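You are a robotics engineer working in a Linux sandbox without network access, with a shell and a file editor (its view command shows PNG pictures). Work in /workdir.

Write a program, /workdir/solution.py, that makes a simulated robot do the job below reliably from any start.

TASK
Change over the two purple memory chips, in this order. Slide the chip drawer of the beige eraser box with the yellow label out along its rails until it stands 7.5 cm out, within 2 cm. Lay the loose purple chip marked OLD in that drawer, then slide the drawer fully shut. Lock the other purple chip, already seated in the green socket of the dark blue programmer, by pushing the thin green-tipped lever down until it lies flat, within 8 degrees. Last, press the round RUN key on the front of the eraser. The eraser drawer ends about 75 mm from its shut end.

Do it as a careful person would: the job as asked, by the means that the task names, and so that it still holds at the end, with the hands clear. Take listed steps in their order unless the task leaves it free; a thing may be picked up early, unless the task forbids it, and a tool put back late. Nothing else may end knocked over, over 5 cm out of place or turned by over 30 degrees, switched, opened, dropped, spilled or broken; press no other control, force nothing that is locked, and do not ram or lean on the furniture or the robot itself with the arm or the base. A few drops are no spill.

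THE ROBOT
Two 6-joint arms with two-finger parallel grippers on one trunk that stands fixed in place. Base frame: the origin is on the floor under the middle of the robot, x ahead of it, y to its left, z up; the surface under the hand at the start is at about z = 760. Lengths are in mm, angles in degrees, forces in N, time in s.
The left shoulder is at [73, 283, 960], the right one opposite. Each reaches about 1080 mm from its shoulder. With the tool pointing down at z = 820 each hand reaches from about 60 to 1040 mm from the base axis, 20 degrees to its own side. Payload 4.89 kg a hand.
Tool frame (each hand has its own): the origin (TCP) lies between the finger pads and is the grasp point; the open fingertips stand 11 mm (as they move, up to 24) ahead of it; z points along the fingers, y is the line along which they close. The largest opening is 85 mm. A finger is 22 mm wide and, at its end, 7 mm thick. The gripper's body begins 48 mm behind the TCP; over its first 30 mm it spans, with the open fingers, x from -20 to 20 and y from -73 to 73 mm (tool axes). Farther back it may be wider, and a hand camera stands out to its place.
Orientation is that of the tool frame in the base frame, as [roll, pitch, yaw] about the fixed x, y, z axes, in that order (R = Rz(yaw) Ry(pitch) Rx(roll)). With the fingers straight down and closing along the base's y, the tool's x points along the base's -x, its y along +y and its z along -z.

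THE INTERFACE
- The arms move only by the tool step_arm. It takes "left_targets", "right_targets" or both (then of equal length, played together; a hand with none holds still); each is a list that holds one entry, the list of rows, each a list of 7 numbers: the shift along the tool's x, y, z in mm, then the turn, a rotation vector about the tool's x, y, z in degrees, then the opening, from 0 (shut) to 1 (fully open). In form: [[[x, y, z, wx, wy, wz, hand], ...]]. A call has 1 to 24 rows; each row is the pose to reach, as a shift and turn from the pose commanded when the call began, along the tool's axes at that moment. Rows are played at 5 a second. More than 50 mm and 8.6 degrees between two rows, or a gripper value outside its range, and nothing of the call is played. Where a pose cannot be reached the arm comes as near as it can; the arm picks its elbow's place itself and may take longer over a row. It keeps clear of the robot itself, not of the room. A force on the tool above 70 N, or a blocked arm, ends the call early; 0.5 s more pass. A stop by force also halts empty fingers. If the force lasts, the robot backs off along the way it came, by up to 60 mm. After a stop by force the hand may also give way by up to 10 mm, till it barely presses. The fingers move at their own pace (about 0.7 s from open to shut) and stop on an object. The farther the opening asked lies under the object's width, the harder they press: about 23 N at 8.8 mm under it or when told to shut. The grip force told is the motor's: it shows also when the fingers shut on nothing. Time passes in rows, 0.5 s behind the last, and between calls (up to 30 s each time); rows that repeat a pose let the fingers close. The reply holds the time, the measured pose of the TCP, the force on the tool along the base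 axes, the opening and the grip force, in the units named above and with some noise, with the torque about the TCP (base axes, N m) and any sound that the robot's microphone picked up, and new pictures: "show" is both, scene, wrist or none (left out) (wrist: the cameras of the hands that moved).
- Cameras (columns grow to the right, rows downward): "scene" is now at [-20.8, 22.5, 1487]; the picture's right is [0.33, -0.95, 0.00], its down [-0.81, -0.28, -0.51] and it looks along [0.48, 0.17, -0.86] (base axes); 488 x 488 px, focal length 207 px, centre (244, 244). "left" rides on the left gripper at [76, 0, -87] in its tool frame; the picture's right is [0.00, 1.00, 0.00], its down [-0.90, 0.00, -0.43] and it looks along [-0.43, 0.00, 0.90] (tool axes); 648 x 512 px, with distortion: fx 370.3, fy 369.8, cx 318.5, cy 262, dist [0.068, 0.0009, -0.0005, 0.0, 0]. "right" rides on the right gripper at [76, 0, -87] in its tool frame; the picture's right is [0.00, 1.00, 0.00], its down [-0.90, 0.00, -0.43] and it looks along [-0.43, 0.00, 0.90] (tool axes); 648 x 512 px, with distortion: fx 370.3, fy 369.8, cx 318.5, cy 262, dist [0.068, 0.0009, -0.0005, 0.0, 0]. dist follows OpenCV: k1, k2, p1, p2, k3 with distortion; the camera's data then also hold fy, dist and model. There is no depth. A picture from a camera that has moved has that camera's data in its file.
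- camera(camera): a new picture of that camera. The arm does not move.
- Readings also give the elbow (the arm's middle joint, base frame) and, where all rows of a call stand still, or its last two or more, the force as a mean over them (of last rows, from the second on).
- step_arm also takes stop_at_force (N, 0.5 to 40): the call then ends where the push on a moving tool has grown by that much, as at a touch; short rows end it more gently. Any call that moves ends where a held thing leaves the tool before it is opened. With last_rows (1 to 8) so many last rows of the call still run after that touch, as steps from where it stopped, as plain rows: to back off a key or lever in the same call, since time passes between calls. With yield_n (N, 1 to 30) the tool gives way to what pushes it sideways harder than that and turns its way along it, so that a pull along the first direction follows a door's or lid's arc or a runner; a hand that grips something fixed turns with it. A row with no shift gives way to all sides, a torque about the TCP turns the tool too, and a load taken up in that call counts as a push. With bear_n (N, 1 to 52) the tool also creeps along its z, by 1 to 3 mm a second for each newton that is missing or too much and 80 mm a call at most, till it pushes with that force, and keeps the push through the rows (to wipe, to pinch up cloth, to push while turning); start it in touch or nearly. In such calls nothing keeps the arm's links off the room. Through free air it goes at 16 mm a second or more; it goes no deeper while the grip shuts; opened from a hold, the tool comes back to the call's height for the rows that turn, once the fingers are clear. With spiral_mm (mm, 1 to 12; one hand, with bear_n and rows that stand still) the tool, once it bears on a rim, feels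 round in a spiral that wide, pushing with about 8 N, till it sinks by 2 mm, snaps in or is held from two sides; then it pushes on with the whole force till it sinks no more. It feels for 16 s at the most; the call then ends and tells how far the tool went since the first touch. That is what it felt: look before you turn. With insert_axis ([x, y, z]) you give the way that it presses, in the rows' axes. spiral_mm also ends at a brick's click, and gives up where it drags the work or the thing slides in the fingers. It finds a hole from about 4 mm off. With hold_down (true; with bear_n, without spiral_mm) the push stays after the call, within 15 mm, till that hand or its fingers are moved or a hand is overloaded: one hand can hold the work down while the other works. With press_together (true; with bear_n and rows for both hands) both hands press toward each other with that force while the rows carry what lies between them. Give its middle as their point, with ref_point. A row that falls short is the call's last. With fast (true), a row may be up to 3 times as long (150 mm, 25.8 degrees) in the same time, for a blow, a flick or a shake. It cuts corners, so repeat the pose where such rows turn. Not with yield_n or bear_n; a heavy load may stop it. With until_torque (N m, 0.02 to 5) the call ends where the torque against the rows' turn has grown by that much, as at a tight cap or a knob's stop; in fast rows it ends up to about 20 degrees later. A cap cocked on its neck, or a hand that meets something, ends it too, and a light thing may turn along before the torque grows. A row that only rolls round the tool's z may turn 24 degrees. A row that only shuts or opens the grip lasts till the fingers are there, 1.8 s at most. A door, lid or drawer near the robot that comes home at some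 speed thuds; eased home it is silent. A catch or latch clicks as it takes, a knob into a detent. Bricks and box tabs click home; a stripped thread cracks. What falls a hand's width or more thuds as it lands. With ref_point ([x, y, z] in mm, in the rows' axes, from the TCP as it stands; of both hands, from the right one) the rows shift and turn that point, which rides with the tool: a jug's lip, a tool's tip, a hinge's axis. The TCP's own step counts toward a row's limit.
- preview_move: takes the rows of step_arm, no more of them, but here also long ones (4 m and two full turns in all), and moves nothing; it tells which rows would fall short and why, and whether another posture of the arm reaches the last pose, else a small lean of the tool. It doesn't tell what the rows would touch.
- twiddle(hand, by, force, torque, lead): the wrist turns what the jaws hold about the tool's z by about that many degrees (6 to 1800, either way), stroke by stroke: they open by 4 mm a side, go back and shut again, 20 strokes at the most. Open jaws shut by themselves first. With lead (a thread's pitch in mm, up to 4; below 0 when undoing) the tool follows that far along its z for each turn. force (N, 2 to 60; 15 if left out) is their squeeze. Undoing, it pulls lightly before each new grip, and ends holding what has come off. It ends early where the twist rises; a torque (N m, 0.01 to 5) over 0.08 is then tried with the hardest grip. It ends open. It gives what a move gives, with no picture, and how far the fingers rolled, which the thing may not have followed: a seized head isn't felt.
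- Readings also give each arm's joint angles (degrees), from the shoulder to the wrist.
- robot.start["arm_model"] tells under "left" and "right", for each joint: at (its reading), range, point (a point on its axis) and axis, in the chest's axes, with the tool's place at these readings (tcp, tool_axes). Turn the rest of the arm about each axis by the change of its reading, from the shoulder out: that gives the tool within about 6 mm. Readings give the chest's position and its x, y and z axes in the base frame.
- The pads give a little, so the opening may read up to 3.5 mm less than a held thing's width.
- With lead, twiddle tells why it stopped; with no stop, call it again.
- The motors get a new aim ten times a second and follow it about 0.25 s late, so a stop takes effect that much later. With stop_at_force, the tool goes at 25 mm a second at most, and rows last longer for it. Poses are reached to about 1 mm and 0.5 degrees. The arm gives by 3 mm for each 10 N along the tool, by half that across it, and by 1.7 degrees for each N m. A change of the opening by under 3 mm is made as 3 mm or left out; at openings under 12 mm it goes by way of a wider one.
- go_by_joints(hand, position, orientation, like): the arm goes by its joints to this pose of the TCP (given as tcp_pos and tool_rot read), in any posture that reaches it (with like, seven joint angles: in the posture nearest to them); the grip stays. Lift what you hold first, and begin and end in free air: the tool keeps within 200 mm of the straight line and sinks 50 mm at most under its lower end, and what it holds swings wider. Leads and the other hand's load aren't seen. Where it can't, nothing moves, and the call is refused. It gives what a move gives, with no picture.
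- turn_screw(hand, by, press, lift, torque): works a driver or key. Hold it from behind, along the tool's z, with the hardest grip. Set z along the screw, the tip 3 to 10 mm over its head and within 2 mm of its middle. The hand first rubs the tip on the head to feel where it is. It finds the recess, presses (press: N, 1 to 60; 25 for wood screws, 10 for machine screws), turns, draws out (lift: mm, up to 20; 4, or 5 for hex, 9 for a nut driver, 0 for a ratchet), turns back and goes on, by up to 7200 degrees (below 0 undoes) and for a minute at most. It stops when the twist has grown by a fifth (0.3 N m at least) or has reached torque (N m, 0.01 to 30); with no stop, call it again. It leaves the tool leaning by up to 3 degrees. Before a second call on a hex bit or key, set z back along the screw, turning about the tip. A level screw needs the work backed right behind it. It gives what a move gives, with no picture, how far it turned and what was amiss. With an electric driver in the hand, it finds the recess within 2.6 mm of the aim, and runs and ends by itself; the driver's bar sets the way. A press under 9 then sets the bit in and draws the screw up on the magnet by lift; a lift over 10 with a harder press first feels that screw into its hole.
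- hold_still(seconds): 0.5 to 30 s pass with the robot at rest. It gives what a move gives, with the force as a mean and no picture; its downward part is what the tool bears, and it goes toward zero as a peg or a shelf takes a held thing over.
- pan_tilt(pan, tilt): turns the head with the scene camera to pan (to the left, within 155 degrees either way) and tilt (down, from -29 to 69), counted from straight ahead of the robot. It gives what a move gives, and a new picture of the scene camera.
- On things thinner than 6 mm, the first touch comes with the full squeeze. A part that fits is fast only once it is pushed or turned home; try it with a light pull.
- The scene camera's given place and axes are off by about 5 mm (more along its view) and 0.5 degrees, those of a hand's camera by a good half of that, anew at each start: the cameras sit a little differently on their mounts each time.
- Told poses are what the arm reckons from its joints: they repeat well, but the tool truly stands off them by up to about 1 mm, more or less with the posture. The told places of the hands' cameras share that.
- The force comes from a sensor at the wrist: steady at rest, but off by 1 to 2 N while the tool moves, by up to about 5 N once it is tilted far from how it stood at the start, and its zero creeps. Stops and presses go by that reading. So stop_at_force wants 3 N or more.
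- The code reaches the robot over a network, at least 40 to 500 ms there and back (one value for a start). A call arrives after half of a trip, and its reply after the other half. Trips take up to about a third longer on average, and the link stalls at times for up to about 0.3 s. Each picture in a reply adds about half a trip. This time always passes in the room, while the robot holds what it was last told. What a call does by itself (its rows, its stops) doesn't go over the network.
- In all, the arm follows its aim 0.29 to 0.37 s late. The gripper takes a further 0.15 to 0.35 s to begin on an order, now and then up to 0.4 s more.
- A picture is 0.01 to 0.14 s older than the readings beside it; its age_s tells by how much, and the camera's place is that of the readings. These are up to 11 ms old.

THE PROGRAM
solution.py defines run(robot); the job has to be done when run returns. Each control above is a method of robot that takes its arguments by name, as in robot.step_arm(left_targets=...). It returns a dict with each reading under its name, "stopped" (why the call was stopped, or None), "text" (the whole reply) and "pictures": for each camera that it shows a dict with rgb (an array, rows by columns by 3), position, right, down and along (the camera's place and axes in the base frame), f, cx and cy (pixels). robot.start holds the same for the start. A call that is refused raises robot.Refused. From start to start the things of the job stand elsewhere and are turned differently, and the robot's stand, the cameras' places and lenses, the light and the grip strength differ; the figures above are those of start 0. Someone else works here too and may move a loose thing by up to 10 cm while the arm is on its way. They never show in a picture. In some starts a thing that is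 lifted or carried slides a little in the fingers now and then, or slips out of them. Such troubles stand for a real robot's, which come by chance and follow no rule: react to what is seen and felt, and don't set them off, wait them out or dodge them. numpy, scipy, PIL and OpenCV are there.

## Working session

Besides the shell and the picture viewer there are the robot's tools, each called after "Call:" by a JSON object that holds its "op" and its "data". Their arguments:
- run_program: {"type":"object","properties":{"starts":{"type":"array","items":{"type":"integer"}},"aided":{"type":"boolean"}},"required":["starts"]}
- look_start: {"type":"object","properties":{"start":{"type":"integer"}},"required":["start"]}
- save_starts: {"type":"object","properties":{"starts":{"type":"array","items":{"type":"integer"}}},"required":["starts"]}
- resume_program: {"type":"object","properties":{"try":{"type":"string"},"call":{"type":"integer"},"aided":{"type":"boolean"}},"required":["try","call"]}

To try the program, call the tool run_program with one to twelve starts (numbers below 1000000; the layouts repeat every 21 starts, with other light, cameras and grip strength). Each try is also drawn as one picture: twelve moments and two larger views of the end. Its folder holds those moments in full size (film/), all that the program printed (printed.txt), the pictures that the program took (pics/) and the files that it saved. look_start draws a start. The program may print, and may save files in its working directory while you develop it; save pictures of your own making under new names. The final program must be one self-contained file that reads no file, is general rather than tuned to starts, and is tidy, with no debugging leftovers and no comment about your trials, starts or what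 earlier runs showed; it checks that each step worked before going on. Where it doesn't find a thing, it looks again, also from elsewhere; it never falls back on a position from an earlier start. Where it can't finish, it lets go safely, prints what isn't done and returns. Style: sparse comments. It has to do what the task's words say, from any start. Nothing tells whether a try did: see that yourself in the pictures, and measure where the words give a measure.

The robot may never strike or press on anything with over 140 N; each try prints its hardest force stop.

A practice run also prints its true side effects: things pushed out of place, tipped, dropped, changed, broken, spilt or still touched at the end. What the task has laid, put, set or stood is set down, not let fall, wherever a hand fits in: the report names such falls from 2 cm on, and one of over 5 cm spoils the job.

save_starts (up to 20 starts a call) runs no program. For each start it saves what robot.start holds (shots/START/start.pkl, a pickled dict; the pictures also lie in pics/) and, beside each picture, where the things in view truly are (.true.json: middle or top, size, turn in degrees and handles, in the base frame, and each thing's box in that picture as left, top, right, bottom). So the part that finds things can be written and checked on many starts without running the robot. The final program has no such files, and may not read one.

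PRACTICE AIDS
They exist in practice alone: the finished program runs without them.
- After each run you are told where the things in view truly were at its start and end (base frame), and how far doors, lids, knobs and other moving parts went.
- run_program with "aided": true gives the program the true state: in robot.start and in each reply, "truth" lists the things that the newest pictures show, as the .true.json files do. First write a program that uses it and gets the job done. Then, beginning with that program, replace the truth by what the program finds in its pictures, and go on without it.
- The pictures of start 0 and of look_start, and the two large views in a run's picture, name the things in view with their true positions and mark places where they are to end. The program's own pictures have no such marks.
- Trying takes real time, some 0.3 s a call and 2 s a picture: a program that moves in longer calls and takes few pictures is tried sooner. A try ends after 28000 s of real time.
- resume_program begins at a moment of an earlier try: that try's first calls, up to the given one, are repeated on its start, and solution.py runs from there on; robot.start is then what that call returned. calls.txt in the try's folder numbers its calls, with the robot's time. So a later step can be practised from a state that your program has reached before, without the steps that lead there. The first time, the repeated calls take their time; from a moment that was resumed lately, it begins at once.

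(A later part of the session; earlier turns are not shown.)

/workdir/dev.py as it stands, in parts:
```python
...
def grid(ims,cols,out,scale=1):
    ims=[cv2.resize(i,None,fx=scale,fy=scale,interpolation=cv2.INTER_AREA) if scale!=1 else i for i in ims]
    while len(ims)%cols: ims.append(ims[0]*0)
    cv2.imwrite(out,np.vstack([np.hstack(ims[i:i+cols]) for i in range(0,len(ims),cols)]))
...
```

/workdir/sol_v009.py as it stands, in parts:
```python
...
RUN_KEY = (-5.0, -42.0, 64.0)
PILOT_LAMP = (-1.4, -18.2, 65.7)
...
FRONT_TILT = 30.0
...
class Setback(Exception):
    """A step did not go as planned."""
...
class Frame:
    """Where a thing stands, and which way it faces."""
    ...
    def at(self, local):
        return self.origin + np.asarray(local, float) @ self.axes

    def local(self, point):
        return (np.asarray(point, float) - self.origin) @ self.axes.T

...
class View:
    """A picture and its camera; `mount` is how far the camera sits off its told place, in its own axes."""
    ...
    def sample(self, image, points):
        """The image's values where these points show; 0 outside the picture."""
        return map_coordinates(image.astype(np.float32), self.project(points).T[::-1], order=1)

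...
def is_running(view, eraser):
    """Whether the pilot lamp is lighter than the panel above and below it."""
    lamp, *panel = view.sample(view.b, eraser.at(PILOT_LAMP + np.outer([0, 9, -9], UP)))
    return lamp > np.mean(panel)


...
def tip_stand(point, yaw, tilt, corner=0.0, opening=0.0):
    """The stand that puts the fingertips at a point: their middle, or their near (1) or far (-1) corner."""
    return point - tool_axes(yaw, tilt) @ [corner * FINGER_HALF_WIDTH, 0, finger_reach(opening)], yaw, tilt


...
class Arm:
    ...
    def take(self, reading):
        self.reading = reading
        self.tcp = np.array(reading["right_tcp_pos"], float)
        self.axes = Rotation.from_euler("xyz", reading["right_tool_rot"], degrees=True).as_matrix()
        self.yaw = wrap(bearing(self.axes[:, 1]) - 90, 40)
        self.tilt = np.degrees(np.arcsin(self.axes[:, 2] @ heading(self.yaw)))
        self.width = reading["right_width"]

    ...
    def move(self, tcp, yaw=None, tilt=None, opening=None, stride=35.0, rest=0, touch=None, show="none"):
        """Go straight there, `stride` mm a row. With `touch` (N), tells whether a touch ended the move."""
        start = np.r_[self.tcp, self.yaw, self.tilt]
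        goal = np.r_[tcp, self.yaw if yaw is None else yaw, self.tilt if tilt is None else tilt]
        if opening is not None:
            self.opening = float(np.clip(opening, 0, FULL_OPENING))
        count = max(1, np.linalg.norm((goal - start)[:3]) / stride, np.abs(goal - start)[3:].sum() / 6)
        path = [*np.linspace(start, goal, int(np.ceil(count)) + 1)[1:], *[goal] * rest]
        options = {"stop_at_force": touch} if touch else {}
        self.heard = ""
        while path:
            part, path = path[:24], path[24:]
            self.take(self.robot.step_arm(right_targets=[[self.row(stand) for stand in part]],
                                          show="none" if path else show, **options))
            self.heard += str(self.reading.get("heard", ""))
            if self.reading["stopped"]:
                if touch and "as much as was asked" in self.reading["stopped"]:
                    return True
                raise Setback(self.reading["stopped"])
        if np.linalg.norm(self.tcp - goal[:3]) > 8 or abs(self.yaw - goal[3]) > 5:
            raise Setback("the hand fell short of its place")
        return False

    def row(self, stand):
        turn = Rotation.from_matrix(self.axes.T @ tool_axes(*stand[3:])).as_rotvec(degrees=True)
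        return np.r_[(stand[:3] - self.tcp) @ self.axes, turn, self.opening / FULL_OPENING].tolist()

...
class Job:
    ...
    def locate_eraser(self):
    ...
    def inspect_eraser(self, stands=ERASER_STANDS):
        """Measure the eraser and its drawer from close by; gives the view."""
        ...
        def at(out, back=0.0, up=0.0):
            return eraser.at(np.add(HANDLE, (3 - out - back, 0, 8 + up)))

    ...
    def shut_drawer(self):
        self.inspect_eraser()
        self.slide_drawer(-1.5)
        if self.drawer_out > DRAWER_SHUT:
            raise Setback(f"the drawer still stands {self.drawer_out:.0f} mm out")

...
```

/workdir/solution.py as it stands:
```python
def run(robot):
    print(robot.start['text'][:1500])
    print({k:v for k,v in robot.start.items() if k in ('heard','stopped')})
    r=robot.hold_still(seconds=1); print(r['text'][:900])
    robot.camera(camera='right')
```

Call:
{"op": "resume_program", "data": {"try": "009_start91", "call": 51}}

```text
start 91: the program ran to its end; ended at 131 s after 2 calls; force stops 0; side effects: eraser key is still touched; picture: runs/010_start91/film.png
truly, at the start (base frame, mm): eraser drawer middle [885.0, 80.0, 773.0], slid to 30.0 (shut 0.0, open 85.0); used memory chip middle [552.0, -156.0, 763.0], turned -30.0 degrees; eraser tray top [870.0, 80.0, 769.0], turned -90.0 degrees; socket lever middle [655.0, 28.0, 809.0], turned to 50.0 degrees (shut 0.0, open 88.0); lamp arm middle [653.0, 129.0, 1172.0], turned to 50.0 degrees (shut 0.0, open 50.0); green wire reel middle [600.0, 528.0, 1046.0], turned -90.0 degrees; desk lamp switch middle [569.0, 168.0, 795.0], slid to -0.0 (shut 0.0, open 2.0); yellow wire reel middle [620.0, 604.0, 1046.0], turned -90.0 degrees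; static memory chip middle [697.0, -210.0, 768.0], turned -94.0 degrees; timer chip middle [698.0, -248.0, 768.0], turned -85.0 degrees; chip tray middle [698.0, -190.0, 766.0], turned -90.0 degrees; write key middle [673.0, -38.0, 789.0], slid to -0.0 (shut 0.0, open 2.0); steel tweezers middle [718.0, -314.0, 764.0], turned -6.0 degrees; tweezer leg middle [710.0, -309.0, 763.0], turned to 0.0 degrees (shut 0.0, open 4.0); blank check key middle [705.0, -38.0, 789.0], slid to -0.0 (shut 0.0, open 2.0); memory test key middle [777.0, -217.0, 790.0], slid to -0.0 (shut 0.0, open 2.0)
truly, at the end (base frame, mm): eraser drawer middle [915.0, 81.0, 773.0], slid to 0.0 (shut 0.0, open 85.0); used memory chip middle [899.0, 81.0, 774.0], turned -91.0 degrees; eraser tray top [900.0, 81.0, 769.0], turned -91.0 degrees; socket lever middle [649.0, 28.0, 795.0], turned to 88.0 degrees (shut 0.0, open 88.0); chip eraser middle [940.0, 80.0, 803.0], turned -91.0 degrees; programmer cable middle [798.0, -52.0, 766.0]; blank memory chip middle [695.0, 12.0, 799.0], turned -90.0 degrees; blank check key middle [705.0, -38.0, 789.0], slid to -0.0 (shut 0.0, open 2.0); chip programmer middle [695.0, -10.0, 779.0], turned -90.0 degrees; terminal power key middle [777.0, -125.0, 790.0], slid to -0.0 (shut 0.0, open 2.0); write key middle [673.0, -38.0, 789.0], slid to -0.0 (shut 0.0, open 2.0); serial terminal middle [844.0, -194.0, 835.0], turned -90.0 degrees; lamp arm middle [653.0, 129.0, 1172.0], turned to 50.0 degrees (shut 0.0, open 50.0); desk lamp cord middle [895.0, 254.0, 706.0]; green wire reel middle [600.0, 528.0, 1046.0], turned -90.0 degrees; chip tray middle [698.0, -190.0, 766.0], turned -90.0 degrees
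truly, parts that move: eraser drawer slides from 0 (shut) to 85 (open) mm: 30 at the start, -0 to 75.6 on the way, 0 at the end; socket lever turns from 0 (shut) to 88 (open) degrees: 50 at the start, 50 to 88 on the way, 88 at the end; lamp arm turns from 0 (shut) to 50 (open) degrees: 50 at the start, 50 to 50 on the way, 50 at the end; desk lamp switch slides from 0 (shut) to 2 (open) mm: -0 at the start, -0 to -0 on the way, -0 at the end; write key slides from 0 (shut) to 2 (open) mm: -0 at the start, -0 to -0 on the way, -0 at the end; tweezer leg turns from 0 (shut) to 4 (open) degrees: 0 at the start, 0 to 0 on the way, 0 at the end; blank check key slides from 0 (shut) to 2 (open) mm: -0 at the start, -0 to -0 on the way, -0 at the end; memory test key slides from 0 (shut) to 2 (open) mm: -0 at the start, -0 to -0 on the way, -0 at the end
time_s: 129.1
left_tcp_pos: [486.6, 278.6, 1041.1]
left_tool_rot: [-180.0, 0.0, -180.0]
left_wrist_force: [-0.8, 0.1, 0.3]
left_ft_torque: [0.0, -0.13, 0.01]
left_width: 85.2
left_grip_force: 0.1
left_joint angles: [1.0, -6.8, 0.0, 111.4, 104.6, 90.0, 1.0]
left_elbow: [10.0, 414.1, 1382.1]
right_tcp_pos: [836.3, 40.0, 840.1]
right_tool_rot: [-179.9, 30.2, 179.4]
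right_wrist_force: [-3.6, -1.8, -1.6]
right_ft_torque: [0.14, 0.1, 0.08]
right_width: 0.0
right_grip_force: 15.9
right_joint angles: [25.5, 57.1, 0.0, 61.5, 146.1, 102.8, 23.0]
right_elbow: [379.0, -260.1, 1191.0]
right joints allow a turn about the tool's z of: [150.0, -190.0]
chest position: [0.0, -0.1, 960.0]
chest axes: [[1.0, 0.0, 0.0001], [0.0, 1.0, 0.0], [-0.0001, 0.0, 1.0]]
head pan, tilt: [4.4, 51.6]
heard: click
{'stopped': None, 'heard': 'click'}
time_s: 130.7
left_tcp_pos: [486.6, 278.6, 1041.1]
left_tool_rot: [-180.0, 0.0, -180.0]
left_wrist_force: [-0.5, -0.2, 0.1]
left_mean force: [-0.56, -0.01, 0.22]
left_ft_torque: [0.04, -0.09, 0.02]
left_width: 85.2
left_grip_force: 0.0
left_joint angles: [1.0, -6.8, 0.0, 111.4, 104.6, 90.0, 1.0]
left_elbow: [10.0, 414.1, 1382.1]
right_tcp_pos: [836.3, 40.0, 840.1]
right_tool_rot: [-179.9, 30.2, 179.4]
right_wrist_force: [-3.6, -1.6, -1.3]
right_mean force: [-3.59, -1.2, -1.44]
right_ft_torque: [0.12, 0.11, 0.08]
right_width: 0.0
right_grip_force: 16.2
right_joint angles: [25.5, 57.1, 0.0, 61.4, 146.1, 102.9, 23.0]
right_elbow: [379.0, -260.1, 1191.0]
chest position: [0.0, -0.1, 960.0]
chest axes: [[1.0, 0.0, 0.0001], [0.0, 1.0, 0.0], [-0.0001, 0.0, 1.0]]
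head pan, tilt: [4.4, 51.6]
```

Call:
{"op": "resume_program", "data": {"try": "009_start91", "call": 58}}

```text
start 91: the program ran to its end; ended at 147 s after 2 calls; force stops 0; side effects: eraser key is still touched; picture: runs/011_start91/film.png
truly, at the start (base frame, mm): eraser drawer middle [885.0, 80.0, 773.0], slid to 30.0 (shut 0.0, open 85.0); used memory chip middle [552.0, -156.0, 763.0], turned -30.0 degrees; eraser tray top [870.0, 80.0, 769.0], turned -90.0 degrees; socket lever middle [655.0, 28.0, 809.0], turned to 50.0 degrees (shut 0.0, open 88.0); lamp arm middle [653.0, 129.0, 1172.0], turned to 50.0 degrees (shut 0.0, open 50.0); green wire reel middle [600.0, 528.0, 1046.0], turned -90.0 degrees; desk lamp switch middle [569.0, 168.0, 795.0], slid to -0.0 (shut 0.0, open 2.0); yellow wire reel middle [620.0, 604.0, 1046.0], turned -90.0 degrees; static memory chip middle [697.0, -210.0, 768.0], turned -94.0 degrees; timer chip middle [698.0, -248.0, 768.0], turned -85.0 degrees; chip tray middle [698.0, -190.0, 766.0], turned -90.0 degrees; write key middle [673.0, -38.0, 789.0], slid to -0.0 (shut 0.0, open 2.0); steel tweezers middle [718.0, -314.0, 764.0], turned -6.0 degrees; tweezer leg middle [710.0, -309.0, 763.0], turned to 0.0 degrees (shut 0.0, open 4.0); blank check key middle [705.0, -38.0, 789.0], slid to -0.0 (shut 0.0, open 2.0); memory test key middle [777.0, -217.0, 790.0], slid to -0.0 (shut 0.0, open 2.0)
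truly, at the end (base frame, mm): eraser drawer middle [915.0, 81.0, 773.0], slid to 0.0 (shut 0.0, open 85.0); used memory chip middle [899.0, 81.0, 774.0], turned -91.0 degrees; eraser tray top [900.0, 81.0, 769.0], turned -91.0 degrees; socket lever middle [649.0, 28.0, 795.0], turned to 88.0 degrees (shut 0.0, open 88.0); chip eraser middle [940.0, 80.0, 803.0], turned -91.0 degrees; programmer cable middle [798.0, -52.0, 766.0]; blank memory chip middle [695.0, 12.0, 799.0], turned -90.0 degrees; blank check key middle [705.0, -38.0, 789.0], slid to -0.0 (shut 0.0, open 2.0); chip programmer middle [695.0, -10.0, 779.0], turned -90.0 degrees; terminal power key middle [777.0, -125.0, 790.0], slid to -0.0 (shut 0.0, open 2.0); write key middle [673.0, -38.0, 789.0], slid to -0.0 (shut 0.0, open 2.0); serial terminal middle [844.0, -194.0, 835.0], turned -90.0 degrees; desk lamp cord middle [895.0, 254.0, 706.0]; lamp arm middle [653.0, 129.0, 1172.0], turned to 50.0 degrees (shut 0.0, open 50.0); green wire reel middle [600.0, 528.0, 1046.0], turned -90.0 degrees; chip tray middle [698.0, -190.0, 766.0], turned -90.0 degrees
truly, parts that move: eraser drawer slides from 0 (shut) to 85 (open) mm: 30 at the start, 0 to 30 on the way, 0 at the end; socket lever turns from 0 (shut) to 88 (open) degrees: 50 at the start, 50 to 88 on the way, 88 at the end; lamp arm turns from 0 (shut) to 50 (open) degrees: 50 at the start, 50 to 50 on the way, 50 at the end; desk lamp switch slides from 0 (shut) to 2 (open) mm: -0 at the start, -0 to -0 on the way, -0 at the end; write key slides from 0 (shut) to 2 (open) mm: -0 at the start, -0 to -0 on the way, -0 at the end; tweezer leg turns from 0 (shut) to 4 (open) degrees: 0 at the start, 0 to 0 on the way, 0 at the end; blank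 check key slides from 0 (shut) to 2 (open) mm: -0 at the start, -0 to -0 on the way, -0 at the end; memory test key slides from 0 (shut) to 2 (open) mm: -0 at the start, -0 to -0 on the way, -0 at the end
time_s: 145.4
left_tcp_pos: [486.6, 278.6, 1041.1]
left_tool_rot: [-180.0, 0.0, -180.0]
left_wrist_force: [-0.6, 0.0, 0.9]
left_ft_torque: [0.01, -0.09, 0.0]
left_width: 85.2
left_grip_force: 0.1
left_joint angles: [1.0, -6.8, 0.0, 111.4, 104.6, 90.0, 1.0]
left_elbow: [10.0, 414.1, 1382.1]
right_tcp_pos: [836.5, 40.5, 840.4]
right_tool_rot: [-179.6, 29.5, 179.7]
right_wrist_force: [-4.2, -1.6, -0.8]
right_ft_torque: [0.0, 0.08, 0.0]
right_width: 0.0
right_grip_force: 15.9
right_joint angles: [25.6, 57.3, 0.0, 60.7, 144.8, 102.8, 22.9]
right_elbow: [380.0, -259.1, 1190.0]
right joints allow a turn about the tool's z of: [150.0, -190.0]
chest position: [0.0, -0.1, 960.0]
chest axes: [[1.0, 0.0, 0.0002], [0.0, 1.0, 0.0], [-0.0002, 0.0, 1.0]]
head pan, tilt: [4.4, 51.6]
heard: click
{'stopped': None, 'heard': 'click'}
time_s: 147.0
left_tcp_pos: [486.6, 278.6, 1041.1]
left_tool_rot: [-180.0, 0.0, -180.0]
left_wrist_force: [-0.4, -0.1, 0.4]
left_mean force: [-0.51, -0.1, 0.54]
left_ft_torque: [0.04, -0.07, 0.0]
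left_width: 85.2
left_grip_force: 0.0
left_joint angles: [1.0, -6.8, 0.0, 111.4, 104.6, 90.0, 1.0]
left_elbow: [10.0, 414.1, 1382.1]
right_tcp_pos: [836.5, 40.5, 840.4]
right_tool_rot: [-179.6, 29.5, 179.7]
right_wrist_force: [-3.5, -1.6, -0.8]
right_mean force: [-3.96, -1.82, -0.64]
right_ft_torque: [0.01, 0.14, 0.01]
right_width: 0.0
right_grip_force: 16.2
right_joint angles: [25.6, 57.3, 0.0, 60.7, 144.8, 102.8, 22.9]
right_elbow: [380.0, -259.1, 1190.0]
chest position: [0.0, -0.1, 960.0]
chest axes: [[1.0, 0.0, 0.0002], [0.0, 1.0, 0.0], [-0.0002, 0.0, 1.0]]
head pan, tilt: [4.4, 51.6]
```

```bash
cd /workdir; cp sol_v009.py solution.py; ls runs/010_start91/pics runs/011_start91/pics; python - <<'EOF'
import cv2,glob
from dev import grid
ims=[]
for s in ('010','011'):
    f=sorted(glob.glob(f'runs/{s}_start91/pics/*right.png'))[-1]
    im=cv2.imread(f)[::-1,::-1].copy(); im=(255*(im/255.)**.6).astype('uint8'); cv2.putText(im,f'{s} '+f.split('/')[-1][:3],(5,35),0,1.2,(0,255,0),2); ims.append(im)
grid(ims,2,'v/s.png',1)
EOF
```

```text
runs/010_start91/pics:
075_right.json
075_right.png

runs/011_start91/pics:
085_right.json
085_right.png
```

View /workdir/v/s.png

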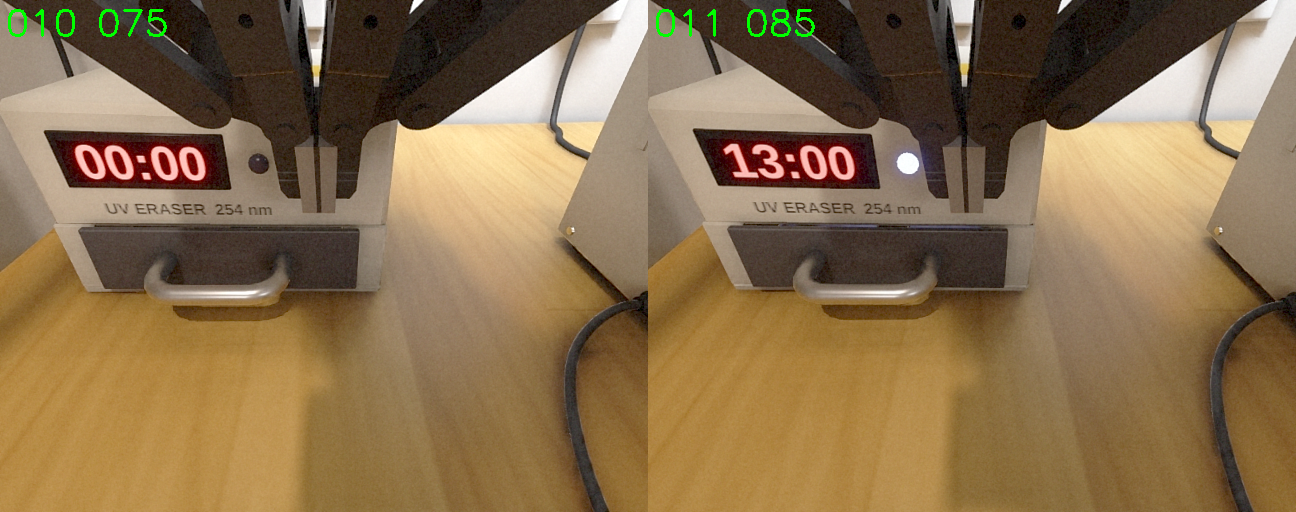

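```bash
cd /workdir; cp sol_v009.py solution.py; cat >> solution.py <<'EOF'


def run(robot):
    arm = Arm(robot); arm.opening = 0
    p0 = arm.tcp.copy()
    for d in (1.0, 2.0, 3.0):
        arm.move(p0 + [d, 0, 0], stride=1, rest=3, show="wrist")
        print(d, arm.tcp, arm.reading["right_wrist_force"], arm.heard)
    arm.move(p0 - [30, 0, 0], stride=10, rest=3, show="wrist"); print(arm.heard)
EOF
```

```text
(no output)
```

Call:
{"op": "resume_program", "data": {"try": "009_start91", "call": 51}}

```text
start 91: the program ran to its end; ended at 136 s after 4 calls; force stops 0; side effects: none; picture: runs/012_start91/film.png
truly, at the start (base frame, mm): eraser drawer middle [885.0, 80.0, 773.0], slid to 30.0 (shut 0.0, open 85.0); used memory chip middle [552.0, -156.0, 763.0], turned -30.0 degrees; eraser tray top [870.0, 80.0, 769.0], turned -90.0 degrees; socket lever middle [655.0, 28.0, 809.0], turned to 50.0 degrees (shut 0.0, open 88.0); lamp arm middle [653.0, 129.0, 1172.0], turned to 50.0 degrees (shut 0.0, open 50.0); green wire reel middle [600.0, 528.0, 1046.0], turned -90.0 degrees; desk lamp switch middle [569.0, 168.0, 795.0], slid to -0.0 (shut 0.0, open 2.0); yellow wire reel middle [620.0, 604.0, 1046.0], turned -90.0 degrees; static memory chip middle [697.0, -210.0, 768.0], turned -94.0 degrees; timer chip middle [698.0, -248.0, 768.0], turned -85.0 degrees; chip tray middle [698.0, -190.0, 766.0], turned -90.0 degrees; write key middle [673.0, -38.0, 789.0], slid to -0.0 (shut 0.0, open 2.0); steel tweezers middle [718.0, -314.0, 764.0], turned -6.0 degrees; tweezer leg middle [710.0, -309.0, 763.0], turned to 0.0 degrees (shut 0.0, open 4.0); blank check key middle [705.0, -38.0, 789.0], slid to -0.0 (shut 0.0, open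 2.0); memory test key middle [777.0, -217.0, 790.0], slid to -0.0 (shut 0.0, open 2.0)
truly, at the end (base frame, mm): eraser drawer middle [918.0, 80.0, 773.0], slid to 0.0 (shut 0.0, open 85.0); eraser tray top [903.0, 80.0, 769.0], turned -90.0 degrees; socket lever middle [649.0, 28.0, 795.0], turned to 88.0 degrees (shut 0.0, open 88.0); programmer cable middle [798.0, -52.0, 766.0]; blank memory chip middle [695.0, 12.0, 799.0], turned -90.0 degrees; blank check key middle [705.0, -38.0, 789.0], slid to -0.0 (shut 0.0, open 2.0); chip programmer middle [695.0, -10.0, 779.0], turned -90.0 degrees; chip eraser middle [943.0, 80.0, 803.0], turned -90.0 degrees; write key middle [673.0, -38.0, 789.0], slid to -0.0 (shut 0.0, open 2.0); terminal power key middle [777.0, -125.0, 790.0], slid to -0.0 (shut 0.0, open 2.0); serial terminal middle [844.0, -194.0, 835.0], turned -90.0 degrees; lamp arm middle [653.0, 129.0, 1172.0], turned to 50.0 degrees (shut 0.0, open 50.0); chip tray middle [698.0, -190.0, 766.0], turned -90.0 degrees; desk lamp cord middle [895.0, 254.0, 706.0]; green wire reel middle [600.0, 528.0, 1046.0], turned -90.0 degrees; desk lamp switch middle [569.0, 168.0, 795.0], slid to -0.0 (shut 0.0, open 2.0)
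truly, parts that move: eraser drawer slides from 0 (shut) to 85 (open) mm: 30 at the start, 0 to 30 on the way, 0 at the end; socket lever turns from 0 (shut) to 88 (open) degrees: 50 at the start, 50 to 88 on the way, 88 at the end; lamp arm turns from 0 (shut) to 50 (open) degrees: 50 at the start, 50 to 50 on the way, 50 at the end; desk lamp switch slides from 0 (shut) to 2 (open) mm: -0 at the start, -0 to -0 on the way, -0 at the end; write key slides from 0 (shut) to 2 (open) mm: -0 at the start, -0 to -0 on the way, -0 at the end; tweezer leg turns from 0 (shut) to 4 (open) degrees: 0 at the start, 0 to 0 on the way, 0 at the end; blank check key slides from 0 (shut) to 2 (open) mm: -0 at the start, -0 to -0 on the way, -0 at the end; memory test key slides from 0 (shut) to 2 (open) mm: -0 at the start, -0 to -0 on the way, -0 at the end
1.0 [837.3  40.  840.3] [-3.9, -1.2, -1.2] 
2.0 [837.8  40.  840.4] [-4.1, -1.5, -0.9] 
3.0 [839.2  40.3 840.7] [-4.7, 0.9, 0.6]
```

```bash
cd /workdir; cp sol_v009.py solution.py; python - <<'EOF'
import cv2,glob
from dev import grid
ims=[]
for f in sorted(glob.glob(f'runs/012_start91/pics/*right.png')):
    im=cv2.imread(f)[::-1,::-1].copy(); im=(255*(im/255.)**.6).astype('uint8'); cv2.putText(im,f.split('/')[-1][:3],(5,35),0,1.2,(0,255,0),2); ims.append(im[:330,:450])
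grid(ims,4,'v/s.png',.8)
EOF
```

```text
(no output)
```

View /workdir/v/s.png

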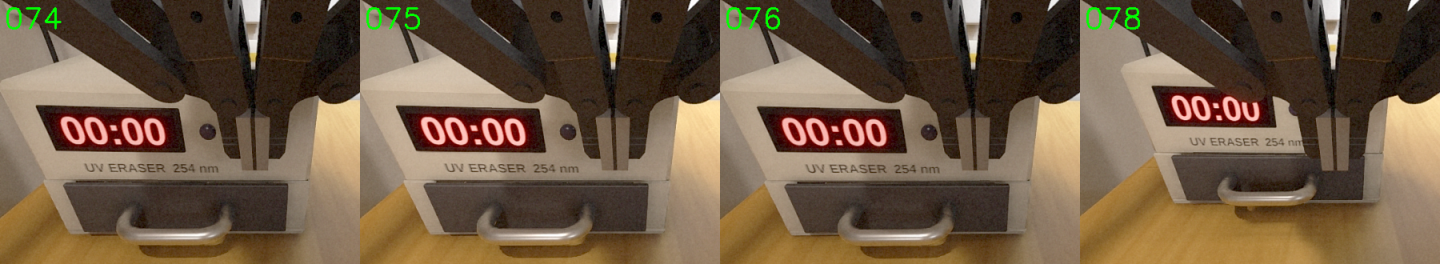

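```bash
cd /workdir; cp sol_v009.py solution.py; cat >> solution.py <<'EOF'


def run(robot):
    arm = Arm(robot); arm.opening = 0
    p0 = arm.tcp.copy()
    for k in range(4):
        for d in (6.0, 7.0, 7.7, 8.4, 9.1, 9.8):
            arm.move(p0 + [d + .5 * k, 0, 0], stride=1, rest=2)
            print(k, d, arm.tcp, arm.reading["right_wrist_force"], arm.heard)
        robot.camera(camera="right")
        arm.move(p0, stride=3, rest=3); print(arm.heard)
EOF
```

```text
(no output)
```

Call:
{"op": "resume_program", "data": {"try": "009_start91", "call": 50}}

```text
start 91: the program ran to its end; ended at 173 s after 32 calls; force stops 0; side effects: none; picture: runs/013_start91/film.png
truly, at the start (base frame, mm): eraser drawer middle [885.0, 80.0, 773.0], slid to 30.0 (shut 0.0, open 85.0); used memory chip middle [552.0, -156.0, 763.0], turned -30.0 degrees; eraser tray top [870.0, 80.0, 769.0], turned -90.0 degrees; socket lever middle [655.0, 28.0, 809.0], turned to 50.0 degrees (shut 0.0, open 88.0); lamp arm middle [653.0, 129.0, 1172.0], turned to 50.0 degrees (shut 0.0, open 50.0); green wire reel middle [600.0, 528.0, 1046.0], turned -90.0 degrees; desk lamp switch middle [569.0, 168.0, 795.0], slid to -0.0 (shut 0.0, open 2.0); yellow wire reel middle [620.0, 604.0, 1046.0], turned -90.0 degrees; static memory chip middle [697.0, -210.0, 768.0], turned -94.0 degrees; timer chip middle [698.0, -248.0, 768.0], turned -85.0 degrees; chip tray middle [698.0, -190.0, 766.0], turned -90.0 degrees; write key middle [673.0, -38.0, 789.0], slid to -0.0 (shut 0.0, open 2.0); steel tweezers middle [718.0, -314.0, 764.0], turned -6.0 degrees; tweezer leg middle [710.0, -309.0, 763.0], turned to 0.0 degrees (shut 0.0, open 4.0); blank check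 key middle [705.0, -38.0, 789.0], slid to -0.0 (shut 0.0, open 2.0); memory test key middle [777.0, -217.0, 790.0], slid to -0.0 (shut 0.0, open 2.0)
truly, at the end (base frame, mm): eraser drawer middle [917.0, 81.0, 773.0], slid to 0.0 (shut 0.0, open 85.0); used memory chip middle [901.0, 81.0, 774.0], turned -90.0 degrees; eraser tray top [902.0, 81.0, 769.0], turned -90.0 degrees; socket lever middle [649.0, 28.0, 795.0], turned to 88.0 degrees (shut 0.0, open 88.0); programmer cable middle [798.0, -52.0, 766.0]; chip eraser middle [942.0, 80.0, 803.0], turned -90.0 degrees; blank memory chip middle [695.0, 12.0, 799.0], turned -90.0 degrees; blank check key middle [705.0, -38.0, 789.0], slid to -0.0 (shut 0.0, open 2.0); chip programmer middle [695.0, -10.0, 779.0], turned -90.0 degrees; terminal power key middle [777.0, -125.0, 790.0], slid to -0.0 (shut 0.0, open 2.0); write key middle [673.0, -38.0, 789.0], slid to -0.0 (shut 0.0, open 2.0); serial terminal middle [844.0, -194.0, 835.0], turned -90.0 degrees; lamp arm middle [653.0, 129.0, 1172.0], turned to 50.0 degrees (shut 0.0, open 50.0); desk lamp cord middle [895.0, 254.0, 706.0]; green wire reel middle [600.0, 528.0, 1046.0], turned -90.0 degrees; chip tray middle [698.0, -190.0, 766.0], turned -90.0 degrees
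truly, parts that move: eraser drawer slides from 0 (shut) to 85 (open) mm: 30 at the start, -0 to 75.6 on the way, 0 at the end; socket lever turns from 0 (shut) to 88 (open) degrees: 50 at the start, 50 to 88 on the way, 88 at the end; lamp arm turns from 0 (shut) to 50 (open) degrees: 50 at the start, 50 to 50 on the way, 50 at the end; desk lamp switch slides from 0 (shut) to 2 (open) mm: -0 at the start, -0 to -0 on the way, -0 at the end; write key slides from 0 (shut) to 2 (open) mm: -0 at the start, -0 to -0 on the way, -0 at the end; tweezer leg turns from 0 (shut) to 4 (open) degrees: 0 at the start, 0 to 0 on the way, 0 at the end; blank check key slides from 0 (shut) to 2 (open) mm: -0 at the start, -0 to -0 on the way, -0 at the end; memory test key slides from 0 (shut) to 2 (open) mm: -0 at the start, -0 to -0 on the way, -0 at the end
0 6.0 [833.8  40.2 839.9] [1.1, -0.3, -1.2] 
0 7.0 [833.8  40.2 840. ] [1.0, -0.2, -1.0] 
0 7.7 [835.6  40.4 840. ] [-0.1, -1.3, -1.3] click
0 8.4 [835.6  40.4 840. ] [0.0, -0.7, -1.1] 
0 9.1 [836.3  40.6 840.3] [-0.4, -0.4, -1.2] 
0 9.8 [836.4  40.6 840.3] [-2.3, -1.3, 0.3] 

1 6.0 [833.8  40.3 839.7] [1.0, -0.5, -1.7] 
1 7.0 [834.8  40.2 839.6] [1.2, -0.4, -1.7] 
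1 7.7 [835.5  40.5 840.7] [0.2, 0.3, -1.8] click
1 8.4 [836.2  40.4 840.1] [-0.1, -0.1, -0.8] 
1 9.1 [836.5  40.1 840.1] [-1.0, 1.0, -1.4] 
1 9.8 [836.7  40.5 839.9] [-4.2, -1.7, 0.4] 

2 6.0 [834.3  40.4 839.4] [1.3, 0.1, -1.5] 
2 7.0 [835.2  40.4 840.4] [-0.2, 0.6, -2.2] 
2 7.7 [835.6  39.8 839.7] [0.3, -0.5, -1.4] click
2 8.4 [836.9  40.5 839.8] [-1.4, -0.9, -1.4] 
2 9.1 [836.9  40.5 839.8] [-1.3, -0.7, -1.9] 
2 9.8 [837.5  40.6 839.7] [-4.0, -1.7, -0.8] 

3 6.0 [834.5  40.3 839.5] [1.8, 0.1, -1.1] 
3 7.0 [835.5  40.2 840.3] [1.2, -0.6, -1.9] 
3 7.7 [836.3  40.6 839.8] [0.6, -0.8, -1.2] click
3 8.4 [837.2  40.5 839.9] [-1.2, -1.0, -1.6] 
3 9.1 [837.3  40.5 839.9] [-2.0, -1.1, -1.8] 
3 9.8 [838.5  40.7 840.2] [-3.3, -1.8, -1.3]
```

```bash
cd /workdir; cp sol_v009.py solution.py; cat > last.py <<'EOF'
import cv2,glob
from dev import grid
ims=[]
for f in sorted(glob.glob(sorted(glob.glob('runs/*'))[-1]+'/pics/*right.png')):
    im=cv2.imread(f)[::-1,::-1].copy(); im=(255*(im/255.)**.6).astype('uint8'); cv2.putText(im,f.split('/')[-1][:3],(5,35),0,1.2,(0,255,0),2); ims.append(im[:330,:450])
grid(ims,4,'v/s.png',.8)
EOF
python last.py
```

```text
(no output)
```

View /workdir/v/s.png

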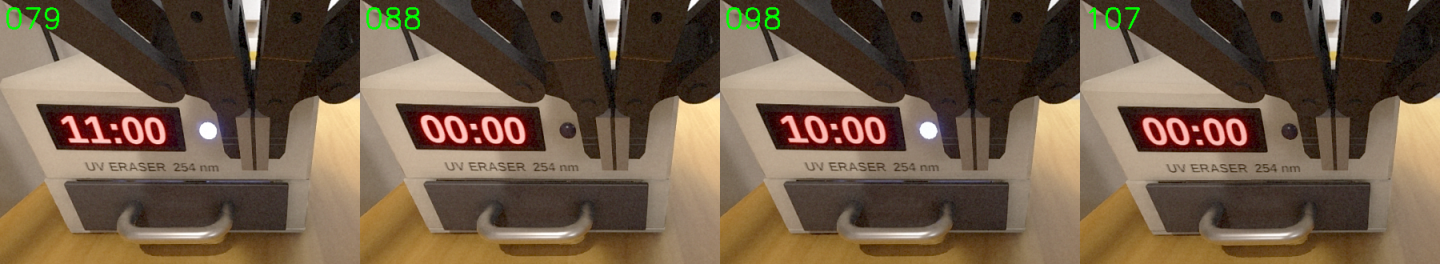

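```bash
cd /workdir; cp sol_v009.py solution.py; python - <<'EOF'
s=open('solution.py').read()
old=s[s.index('        path = [*np.linspace(start, goal'):s.index('    def row(self, stand):')]
new='''        if self.follow([*np.linspace(start, goal, int(np.ceil(count)) + 1)[1:], *[goal] * rest], touch, show):
            return True
        if np.linalg.norm(self.tcp - goal[:3]) > 8 or abs(self.yaw - goal[3]) > 5:
            raise Setback("the hand fell short of its place")
        return False

    def tap(self, tcp, touch):
        """Push to there and come straight back, leaving the fingers no time to dither on a key."""
        shares = (1 / 3, 2 / 3, 1, 1, 1 / 2, 0, -1 / 2)
        self.follow([np.r_[self.tcp + share * (tcp - self.tcp), self.yaw, self.tilt] for share in shares],
                    touch, "none", last_rows=3)

    def follow(self, path, touch, show, **options):
        if touch:
            options["stop_at_force"] = touch
        self.heard = ""
        while path:
            part, path = path[:24], path[24:]
            self.take(self.robot.step_arm(right_targets=[[self.row(stand) for stand in part]],
                                          show="none" if path else show, **options))
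            self.heard += str(self.reading.get("heard", ""))
            if self.reading["stopped"]:
                if touch and "as much as was asked" in self.reading["stopped"]:
                    return True
                raise Setback(self.reading["stopped"])
        return False

'''
s=s.replace(old,new)
open('sol_new.py','w').write(s)
open('solution.py','w').write(s+'''

def run(robot):
    job = Job(robot); arm = job.arm
    job.eraser = Frame(860, 80, 760, 0)
    was = is_running(job.inspect_eraser(), job.eraser)
    for k in range(28):
        style = "old" if k < 14 else "tap"
        e0 = job.eraser.origin.copy()
        def on_key(depth, up=0.0):
            return tip_stand(job.eraser.at(np.add(RUN_KEY, (depth, 0, up))), job.eraser.yaw, FRONT_TILT, corner=-1)
        arm.move(*on_key(-35, 25), opening=0, rest=4)
        arm.move(*on_key(-6), stride=5, rest=2, touch=6)
        if style == "old":
            arm.move(*on_key(3.5), stride=1, rest=1, touch=8)
        else:
            arm.tap(on_key(5)[0], 8)
        h = arm.heard; st = arm.reading["stopped"]
        arm.move(*on_key(-35), stride=10)
        now = is_running(job.inspect_eraser(), job.eraser)
        print(k, style, repr(h), repr(arm.heard), st, bool(was), bool(now), "OK" if was != now else "MISS", (job.eraser.origin - e0).round(1), arm.reading["time_s"])
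        was = now
''')
EOF
```

```text
(no output)
```

Call:
{"op": "resume_program", "data": {"try": "009_start91", "call": 48}}

```text
start 91: the program ran to its end; ended at 437 s after 141 calls; force stops 0; side effects: none; picture: runs/014_start91/film.png
truly, at the start (base frame, mm): eraser drawer middle [885.0, 80.0, 773.0], slid to 30.0 (shut 0.0, open 85.0); used memory chip middle [552.0, -156.0, 763.0], turned -30.0 degrees; eraser tray top [870.0, 80.0, 769.0], turned -90.0 degrees; socket lever middle [655.0, 28.0, 809.0], turned to 50.0 degrees (shut 0.0, open 88.0); lamp arm middle [653.0, 129.0, 1172.0], turned to 50.0 degrees (shut 0.0, open 50.0); green wire reel middle [600.0, 528.0, 1046.0], turned -90.0 degrees; desk lamp switch middle [569.0, 168.0, 795.0], slid to -0.0 (shut 0.0, open 2.0); yellow wire reel middle [620.0, 604.0, 1046.0], turned -90.0 degrees; static memory chip middle [697.0, -210.0, 768.0], turned -94.0 degrees; timer chip middle [698.0, -248.0, 768.0], turned -85.0 degrees; chip tray middle [698.0, -190.0, 766.0], turned -90.0 degrees; write key middle [673.0, -38.0, 789.0], slid to -0.0 (shut 0.0, open 2.0); steel tweezers middle [718.0, -314.0, 764.0], turned -6.0 degrees; tweezer leg middle [710.0, -309.0, 763.0], turned to 0.0 degrees (shut 0.0, open 4.0); blank check key middle [705.0, -38.0, 789.0], slid to -0.0 (shut 0.0, open 2.0); memory test key middle [777.0, -217.0, 790.0], slid to -0.0 (shut 0.0, open 2.0)
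truly, at the end (base frame, mm): eraser drawer middle [931.0, 81.0, 773.0], slid to 2.7 (shut 0.0, open 85.0); used memory chip middle [914.0, 81.0, 774.0], turned -86.0 degrees; eraser tray top [916.0, 80.0, 769.0], turned -86.0 degrees; socket lever middle [649.0, 28.0, 795.0], turned to 88.0 degrees (shut 0.0, open 88.0); eraser start key middle [880.0, 36.0, 824.0], slid to -0.0 (shut 0.0, open 2.0); blank memory chip middle [695.0, 12.0, 799.0], turned -90.0 degrees; chip eraser middle [959.0, 83.0, 803.0], turned -86.0 degrees; programmer cable middle [798.0, -52.0, 766.0]; blank check key middle [705.0, -38.0, 789.0], slid to -0.0 (shut 0.0, open 2.0); chip programmer middle [695.0, -10.0, 779.0], turned -90.0 degrees; write key middle [673.0, -38.0, 789.0], slid to -0.0 (shut 0.0, open 2.0); terminal power key middle [777.0, -125.0, 790.0], slid to -0.0 (shut 0.0, open 2.0); lamp arm middle [653.0, 129.0, 1172.0], turned to 50.0 degrees (shut 0.0, open 50.0); serial terminal middle [844.0, -194.0, 835.0], turned -90.0 degrees; green wire reel middle [600.0, 528.0, 1046.0], turned -90.0 degrees; desk lamp switch middle [569.0, 168.0, 795.0], slid to -0.0 (shut 0.0, open 2.0)
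truly, parts that move: eraser drawer slides from 0 (shut) to 85 (open) mm: 30 at the start, -0 to 75.6 on the way, 2.7 at the end; socket lever turns from 0 (shut) to 88 (open) degrees: 50 at the start, 50 to 88 on the way, 88 at the end; lamp arm turns from 0 (shut) to 50 (open) degrees: 50 at the start, 50 to 50 on the way, 50 at the end; desk lamp switch slides from 0 (shut) to 2 (open) mm: -0 at the start, -0 to -0 on the way, -0 at the end; write key slides from 0 (shut) to 2 (open) mm: -0 at the start, -0 to -0 on the way, -0 at the end; tweezer leg turns from 0 (shut) to 4 (open) degrees: 0 at the start, 0 to 0 on the way, 0 at the end; blank check key slides from 0 (shut) to 2 (open) mm: -0 at the start, -0 to -0 on the way, -0 at the end; memory test key slides from 0 (shut) to 2 (open) mm: -0 at the start, -0 to -0 on the way, -0 at the end
0 old 'click' '' None False True OK [-0.1 -0.2 -0.2] 137.8
1 old 'click' '' None True True MISS [-0.   0.   0.2] 150.7
2 old 'click' '' None True False OK [ 0.4  0.2 -0. ] 163.4
3 old 'click' '' None False False MISS [ 0.3 -0.4 -0. ] 176.9
4 old 'click' '' None False True OK [-0.1  0.1  0.2] 188.2
5 old 'click' '' None True False OK [ 0.1  0.1 -0.1] 199.4
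6 old 'click' '' None False True OK [-0.2 -0.2  0.4] 210.6
7 old 'click' '' None True False OK [ 0.4  0.1 -0.5] 221.8
8 old 'click' '' None False True OK [-0.6  0.1  0.3] 233.0
9 old 'click' '' None True False OK [ 0.6 -0.1 -0.2] 244.2
10 old 'click' '' None False True OK [-0.2 -0.   0.1] 255.4
11 old 'click' '' None True False OK [ 0.2  0.1 -0.4] 266.6
12 old 'click' '' None False True OK [-0.6 -0.1  0.1] 277.7
13 old 'click' '' None True False OK [1.  0.1 0.3] 289.4
14 tap 'click' '' None False False MISS [ 1.5 -0.7 -0.3] 299.6
15 tap 'click' '' None False True OK [ 0.2 -0.3  0.3] 309.8
16 tap 'click' '' None True True MISS [ 0.8 -0.3 -0.1] 320.1
17 tap 'click' '' None True False OK [ 0.5  0.  -0.3] 331.5
18 tap 'click' '' None False False MISS [0.5 0.1 0. ] 342.3
19 tap 'click' '' None False False MISS [ 2.3 -0.4  0.5] 352.6
20 tap 'click' '' None False False MISS [ 1.5 -0.2 -0.1] 362.9
21 tap 'click' '' None False True OK [ 1.4 -0.1 -0.3] 373.1
22 tap 'click' '' None True True MISS [ 1.6 -0.3  0. ] 383.4
23 tap 'click' '' None True True MISS [ 1.6 -0.4 -0.2] 394.2
24 tap 'click' '' None True False OK [ 1.2 -0.3  0.1] 405.1
25 tap 'click' '' None False False MISS [ 1.3 -0.1  0.1] 415.3
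26 tap 'click' '' None False True OK [ 1.5 -0.3 -0.1] 425.6
27 tap 'click' '' None True False OK [ 1.6  0.1 -0.1] 436.5
```

```bash
cd /workdir; cp solution.py sol_keytest.py; cp sol_v009.py solution.py
```

```text
(no output)
```

```bash
cd /workdir; python - <<'EOF'
import cv2,glob
from dev import grid
ims=[]
for k,f in enumerate(sorted(glob.glob('runs/014_start91/pics/*right.png'))):
    im=cv2.imread(f)[::-1,::-1].copy(); im=(255*(im/255.)**.6).astype('uint8')[190:350,170:450].copy(); cv2.putText(im,str(k-1),(5,22),0,.8,(0,255,0),2); ims.append(im)
grid(ims,6,'v/s.png',.9)
EOF
head -30 runs/014_start91/calls.txt | tr '\n' ';'; echo; sed -n 49,80p runs/014_start91/calls.txt | tr '\n' ';'; echo; tail -34 runs/013_start91/calls.txt | tr '\n' ';'
```

```text
1 5.4 s step_arm;2 10.1 s step_arm;3 12.6 s step_arm;4 16.0 s step_arm;5 18.7 s step_arm;6 20.6 s step_arm;7 23.3 s step_arm;8 26.3 s step_arm;9 29.0 s step_arm;10 30.4 s step_arm;11 32.3 s step_arm;12 35.8 s step_arm;13 38.3 s step_arm;14 44.5 s step_arm;15 46.2 s step_arm;16 48.9 s step_arm;17 52.2 s step_arm;18 54.7 s step_arm;19 56.4 s step_arm;20 57.4 s step_arm;21 59.3 s step_arm;22 60.6 s step_arm;23 62.7 s step_arm;24 65.6 s step_arm;25 68.0 s step_arm;26 70.9 s step_arm;27 74.1 s step_arm;28 76.0 s step_arm;29 77.6 s step_arm;30 79.3 s step_arm;
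49 124.4 s step_arm;50 128.7 s step_arm;51 131.4 s step_arm;52 134.3 s step_arm;53 135.9 s step_arm;54 137.8 s step_arm;55 141.6 s step_arm;56 144.3 s step_arm;57 147.2 s step_arm;58 148.7 s step_arm;59 150.7 s step_arm;60 154.3 s step_arm;61 157.0 s step_arm;62 159.9 s step_arm;63 161.5 s step_arm;64 163.4 s step_arm;65 167.8 s step_arm;66 170.5 s step_arm;67 173.4 s step_arm;68 175.0 s step_arm;69 176.9 s step_arm;70 179.2 s step_arm;71 181.9 s step_arm;72 184.8 s step_arm;73 186.3 s step_arm;74 188.2 s step_arm;75 190.3 s step_arm;76 193.1 s step_arm;77 196.0 s step_arm;78 197.5 s step_arm;79 199.4 s step_arm;80 201.6 s step_arm;
49 123.2 s step_arm;50 126.0 s step_arm;51 128.3 s step_arm;52 129.6 s step_arm;53 131.1 s step_arm;54 132.4 s step_arm;55 133.8 s step_arm;56 135.3 s step_arm;57 135.4 s camera;58 137.6 s step_arm;59 139.9 s step_arm;60 141.4 s step_arm;61 142.7 s step_arm;62 144.2 s step_arm;63 145.6 s step_arm;64 147.1 s step_arm;65 147.2 s camera;66 149.3 s step_arm;67 151.7 s step_arm;68 153.2 s step_arm;69 154.7 s step_arm;70 156.2 s step_arm;71 157.5 s step_arm;72 159.1 s step_arm;73 159.1 s camera;74 161.3 s step_arm;75 163.6 s step_arm;76 165.2 s step_arm;77 166.7 s step_arm;78 168.2 s step_arm;79 169.5 s step_arm;80 171.1 s step_arm;81 171.2 s camera;82 173.3 s step_arm;
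```

View /workdir/v/s.png

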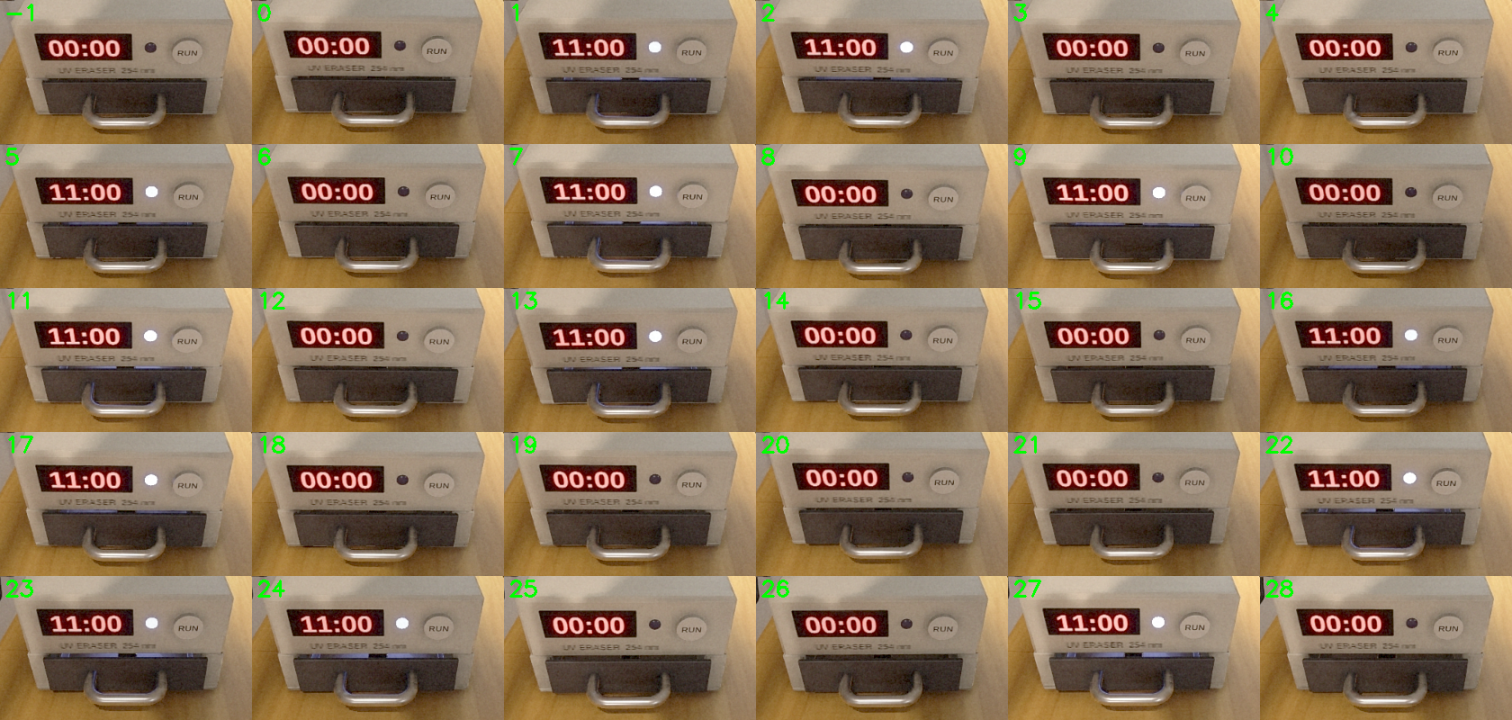

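```bash
cd /workdir; cp sol_v009.py solution.py; cat >> solution.py <<'EOF'


def run(robot):
    job = Job(robot); arm = job.arm
    job.locate_eraser(); job.shut_drawer()
    log = {}
    for rnd in range(2):
        was = is_running(job.inspect_eraser(), job.eraser)
        def on_key(depth, up=0.0):
            return tip_stand(job.eraser.at(np.add(RUN_KEY, (depth, 0, up))), job.eraser.yaw, FRONT_TILT, corner=-1)
        def lamp():
            v = View(arm.reading["pictures"]["right"], np.median(arm.mounts, 0))
            return v.sample(v.b, job.eraser.at([PILOT_LAMP]))[0] > 170
        arm.move(*on_key(-35, 25), opening=0, rest=4)
        arm.move(*on_key(-3), stride=5, rest=2, touch=6, show="wrist")
        was = lamp()
        for k in range(12):
            style = "BCD"[k % 3]
            t0 = arm.reading["time_s"]
            if style == "B":
                for depth in np.arange(0.5, 7, 0.6):
                    if arm.move(*on_key(depth), stride=1, touch=8) or "click" in arm.heard: break
            if style == "C":
                arm.move(*on_key(0), stride=1)
                for depth in np.arange(1.5, 7, 1.5):
                    if arm.move(*on_key(depth), stride=0.25, touch=8) or "click" in arm.heard: break
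            if style == "D":
                arm.move(*on_key(0), stride=1)
                for depth in np.arange(3, 7, 1.5):
                    if arm.move(*on_key(depth), stride=0.5, touch=8) or "click" in arm.heard: break
            d = job.eraser.local(arm.tcp - on_key(0)[0] + job.eraser.origin)[0]; f = arm.reading["right_wrist_force"][0]
            h = arm.heard
            arm.move(*on_key(-3), stride=6, show="wrist")
            now = lamp()
            late = was and arm.reading["time_s"] - t0 > 11
            log.setdefault(style, []).append(("?" if late else "ok" if now != was else "MISS") + ("" if h == "click" else "[" + h + "]") + ("+" + arm.heard if arm.heard else "") + f"{d:.1f}/{f:.0f}")
            was = now
        arm.move(*on_key(-35), stride=10)
    for s in log: print(s, " ".join(log[s]))
EOF
cp solution.py sol_keytest2.py
```

```text
(no output)
```

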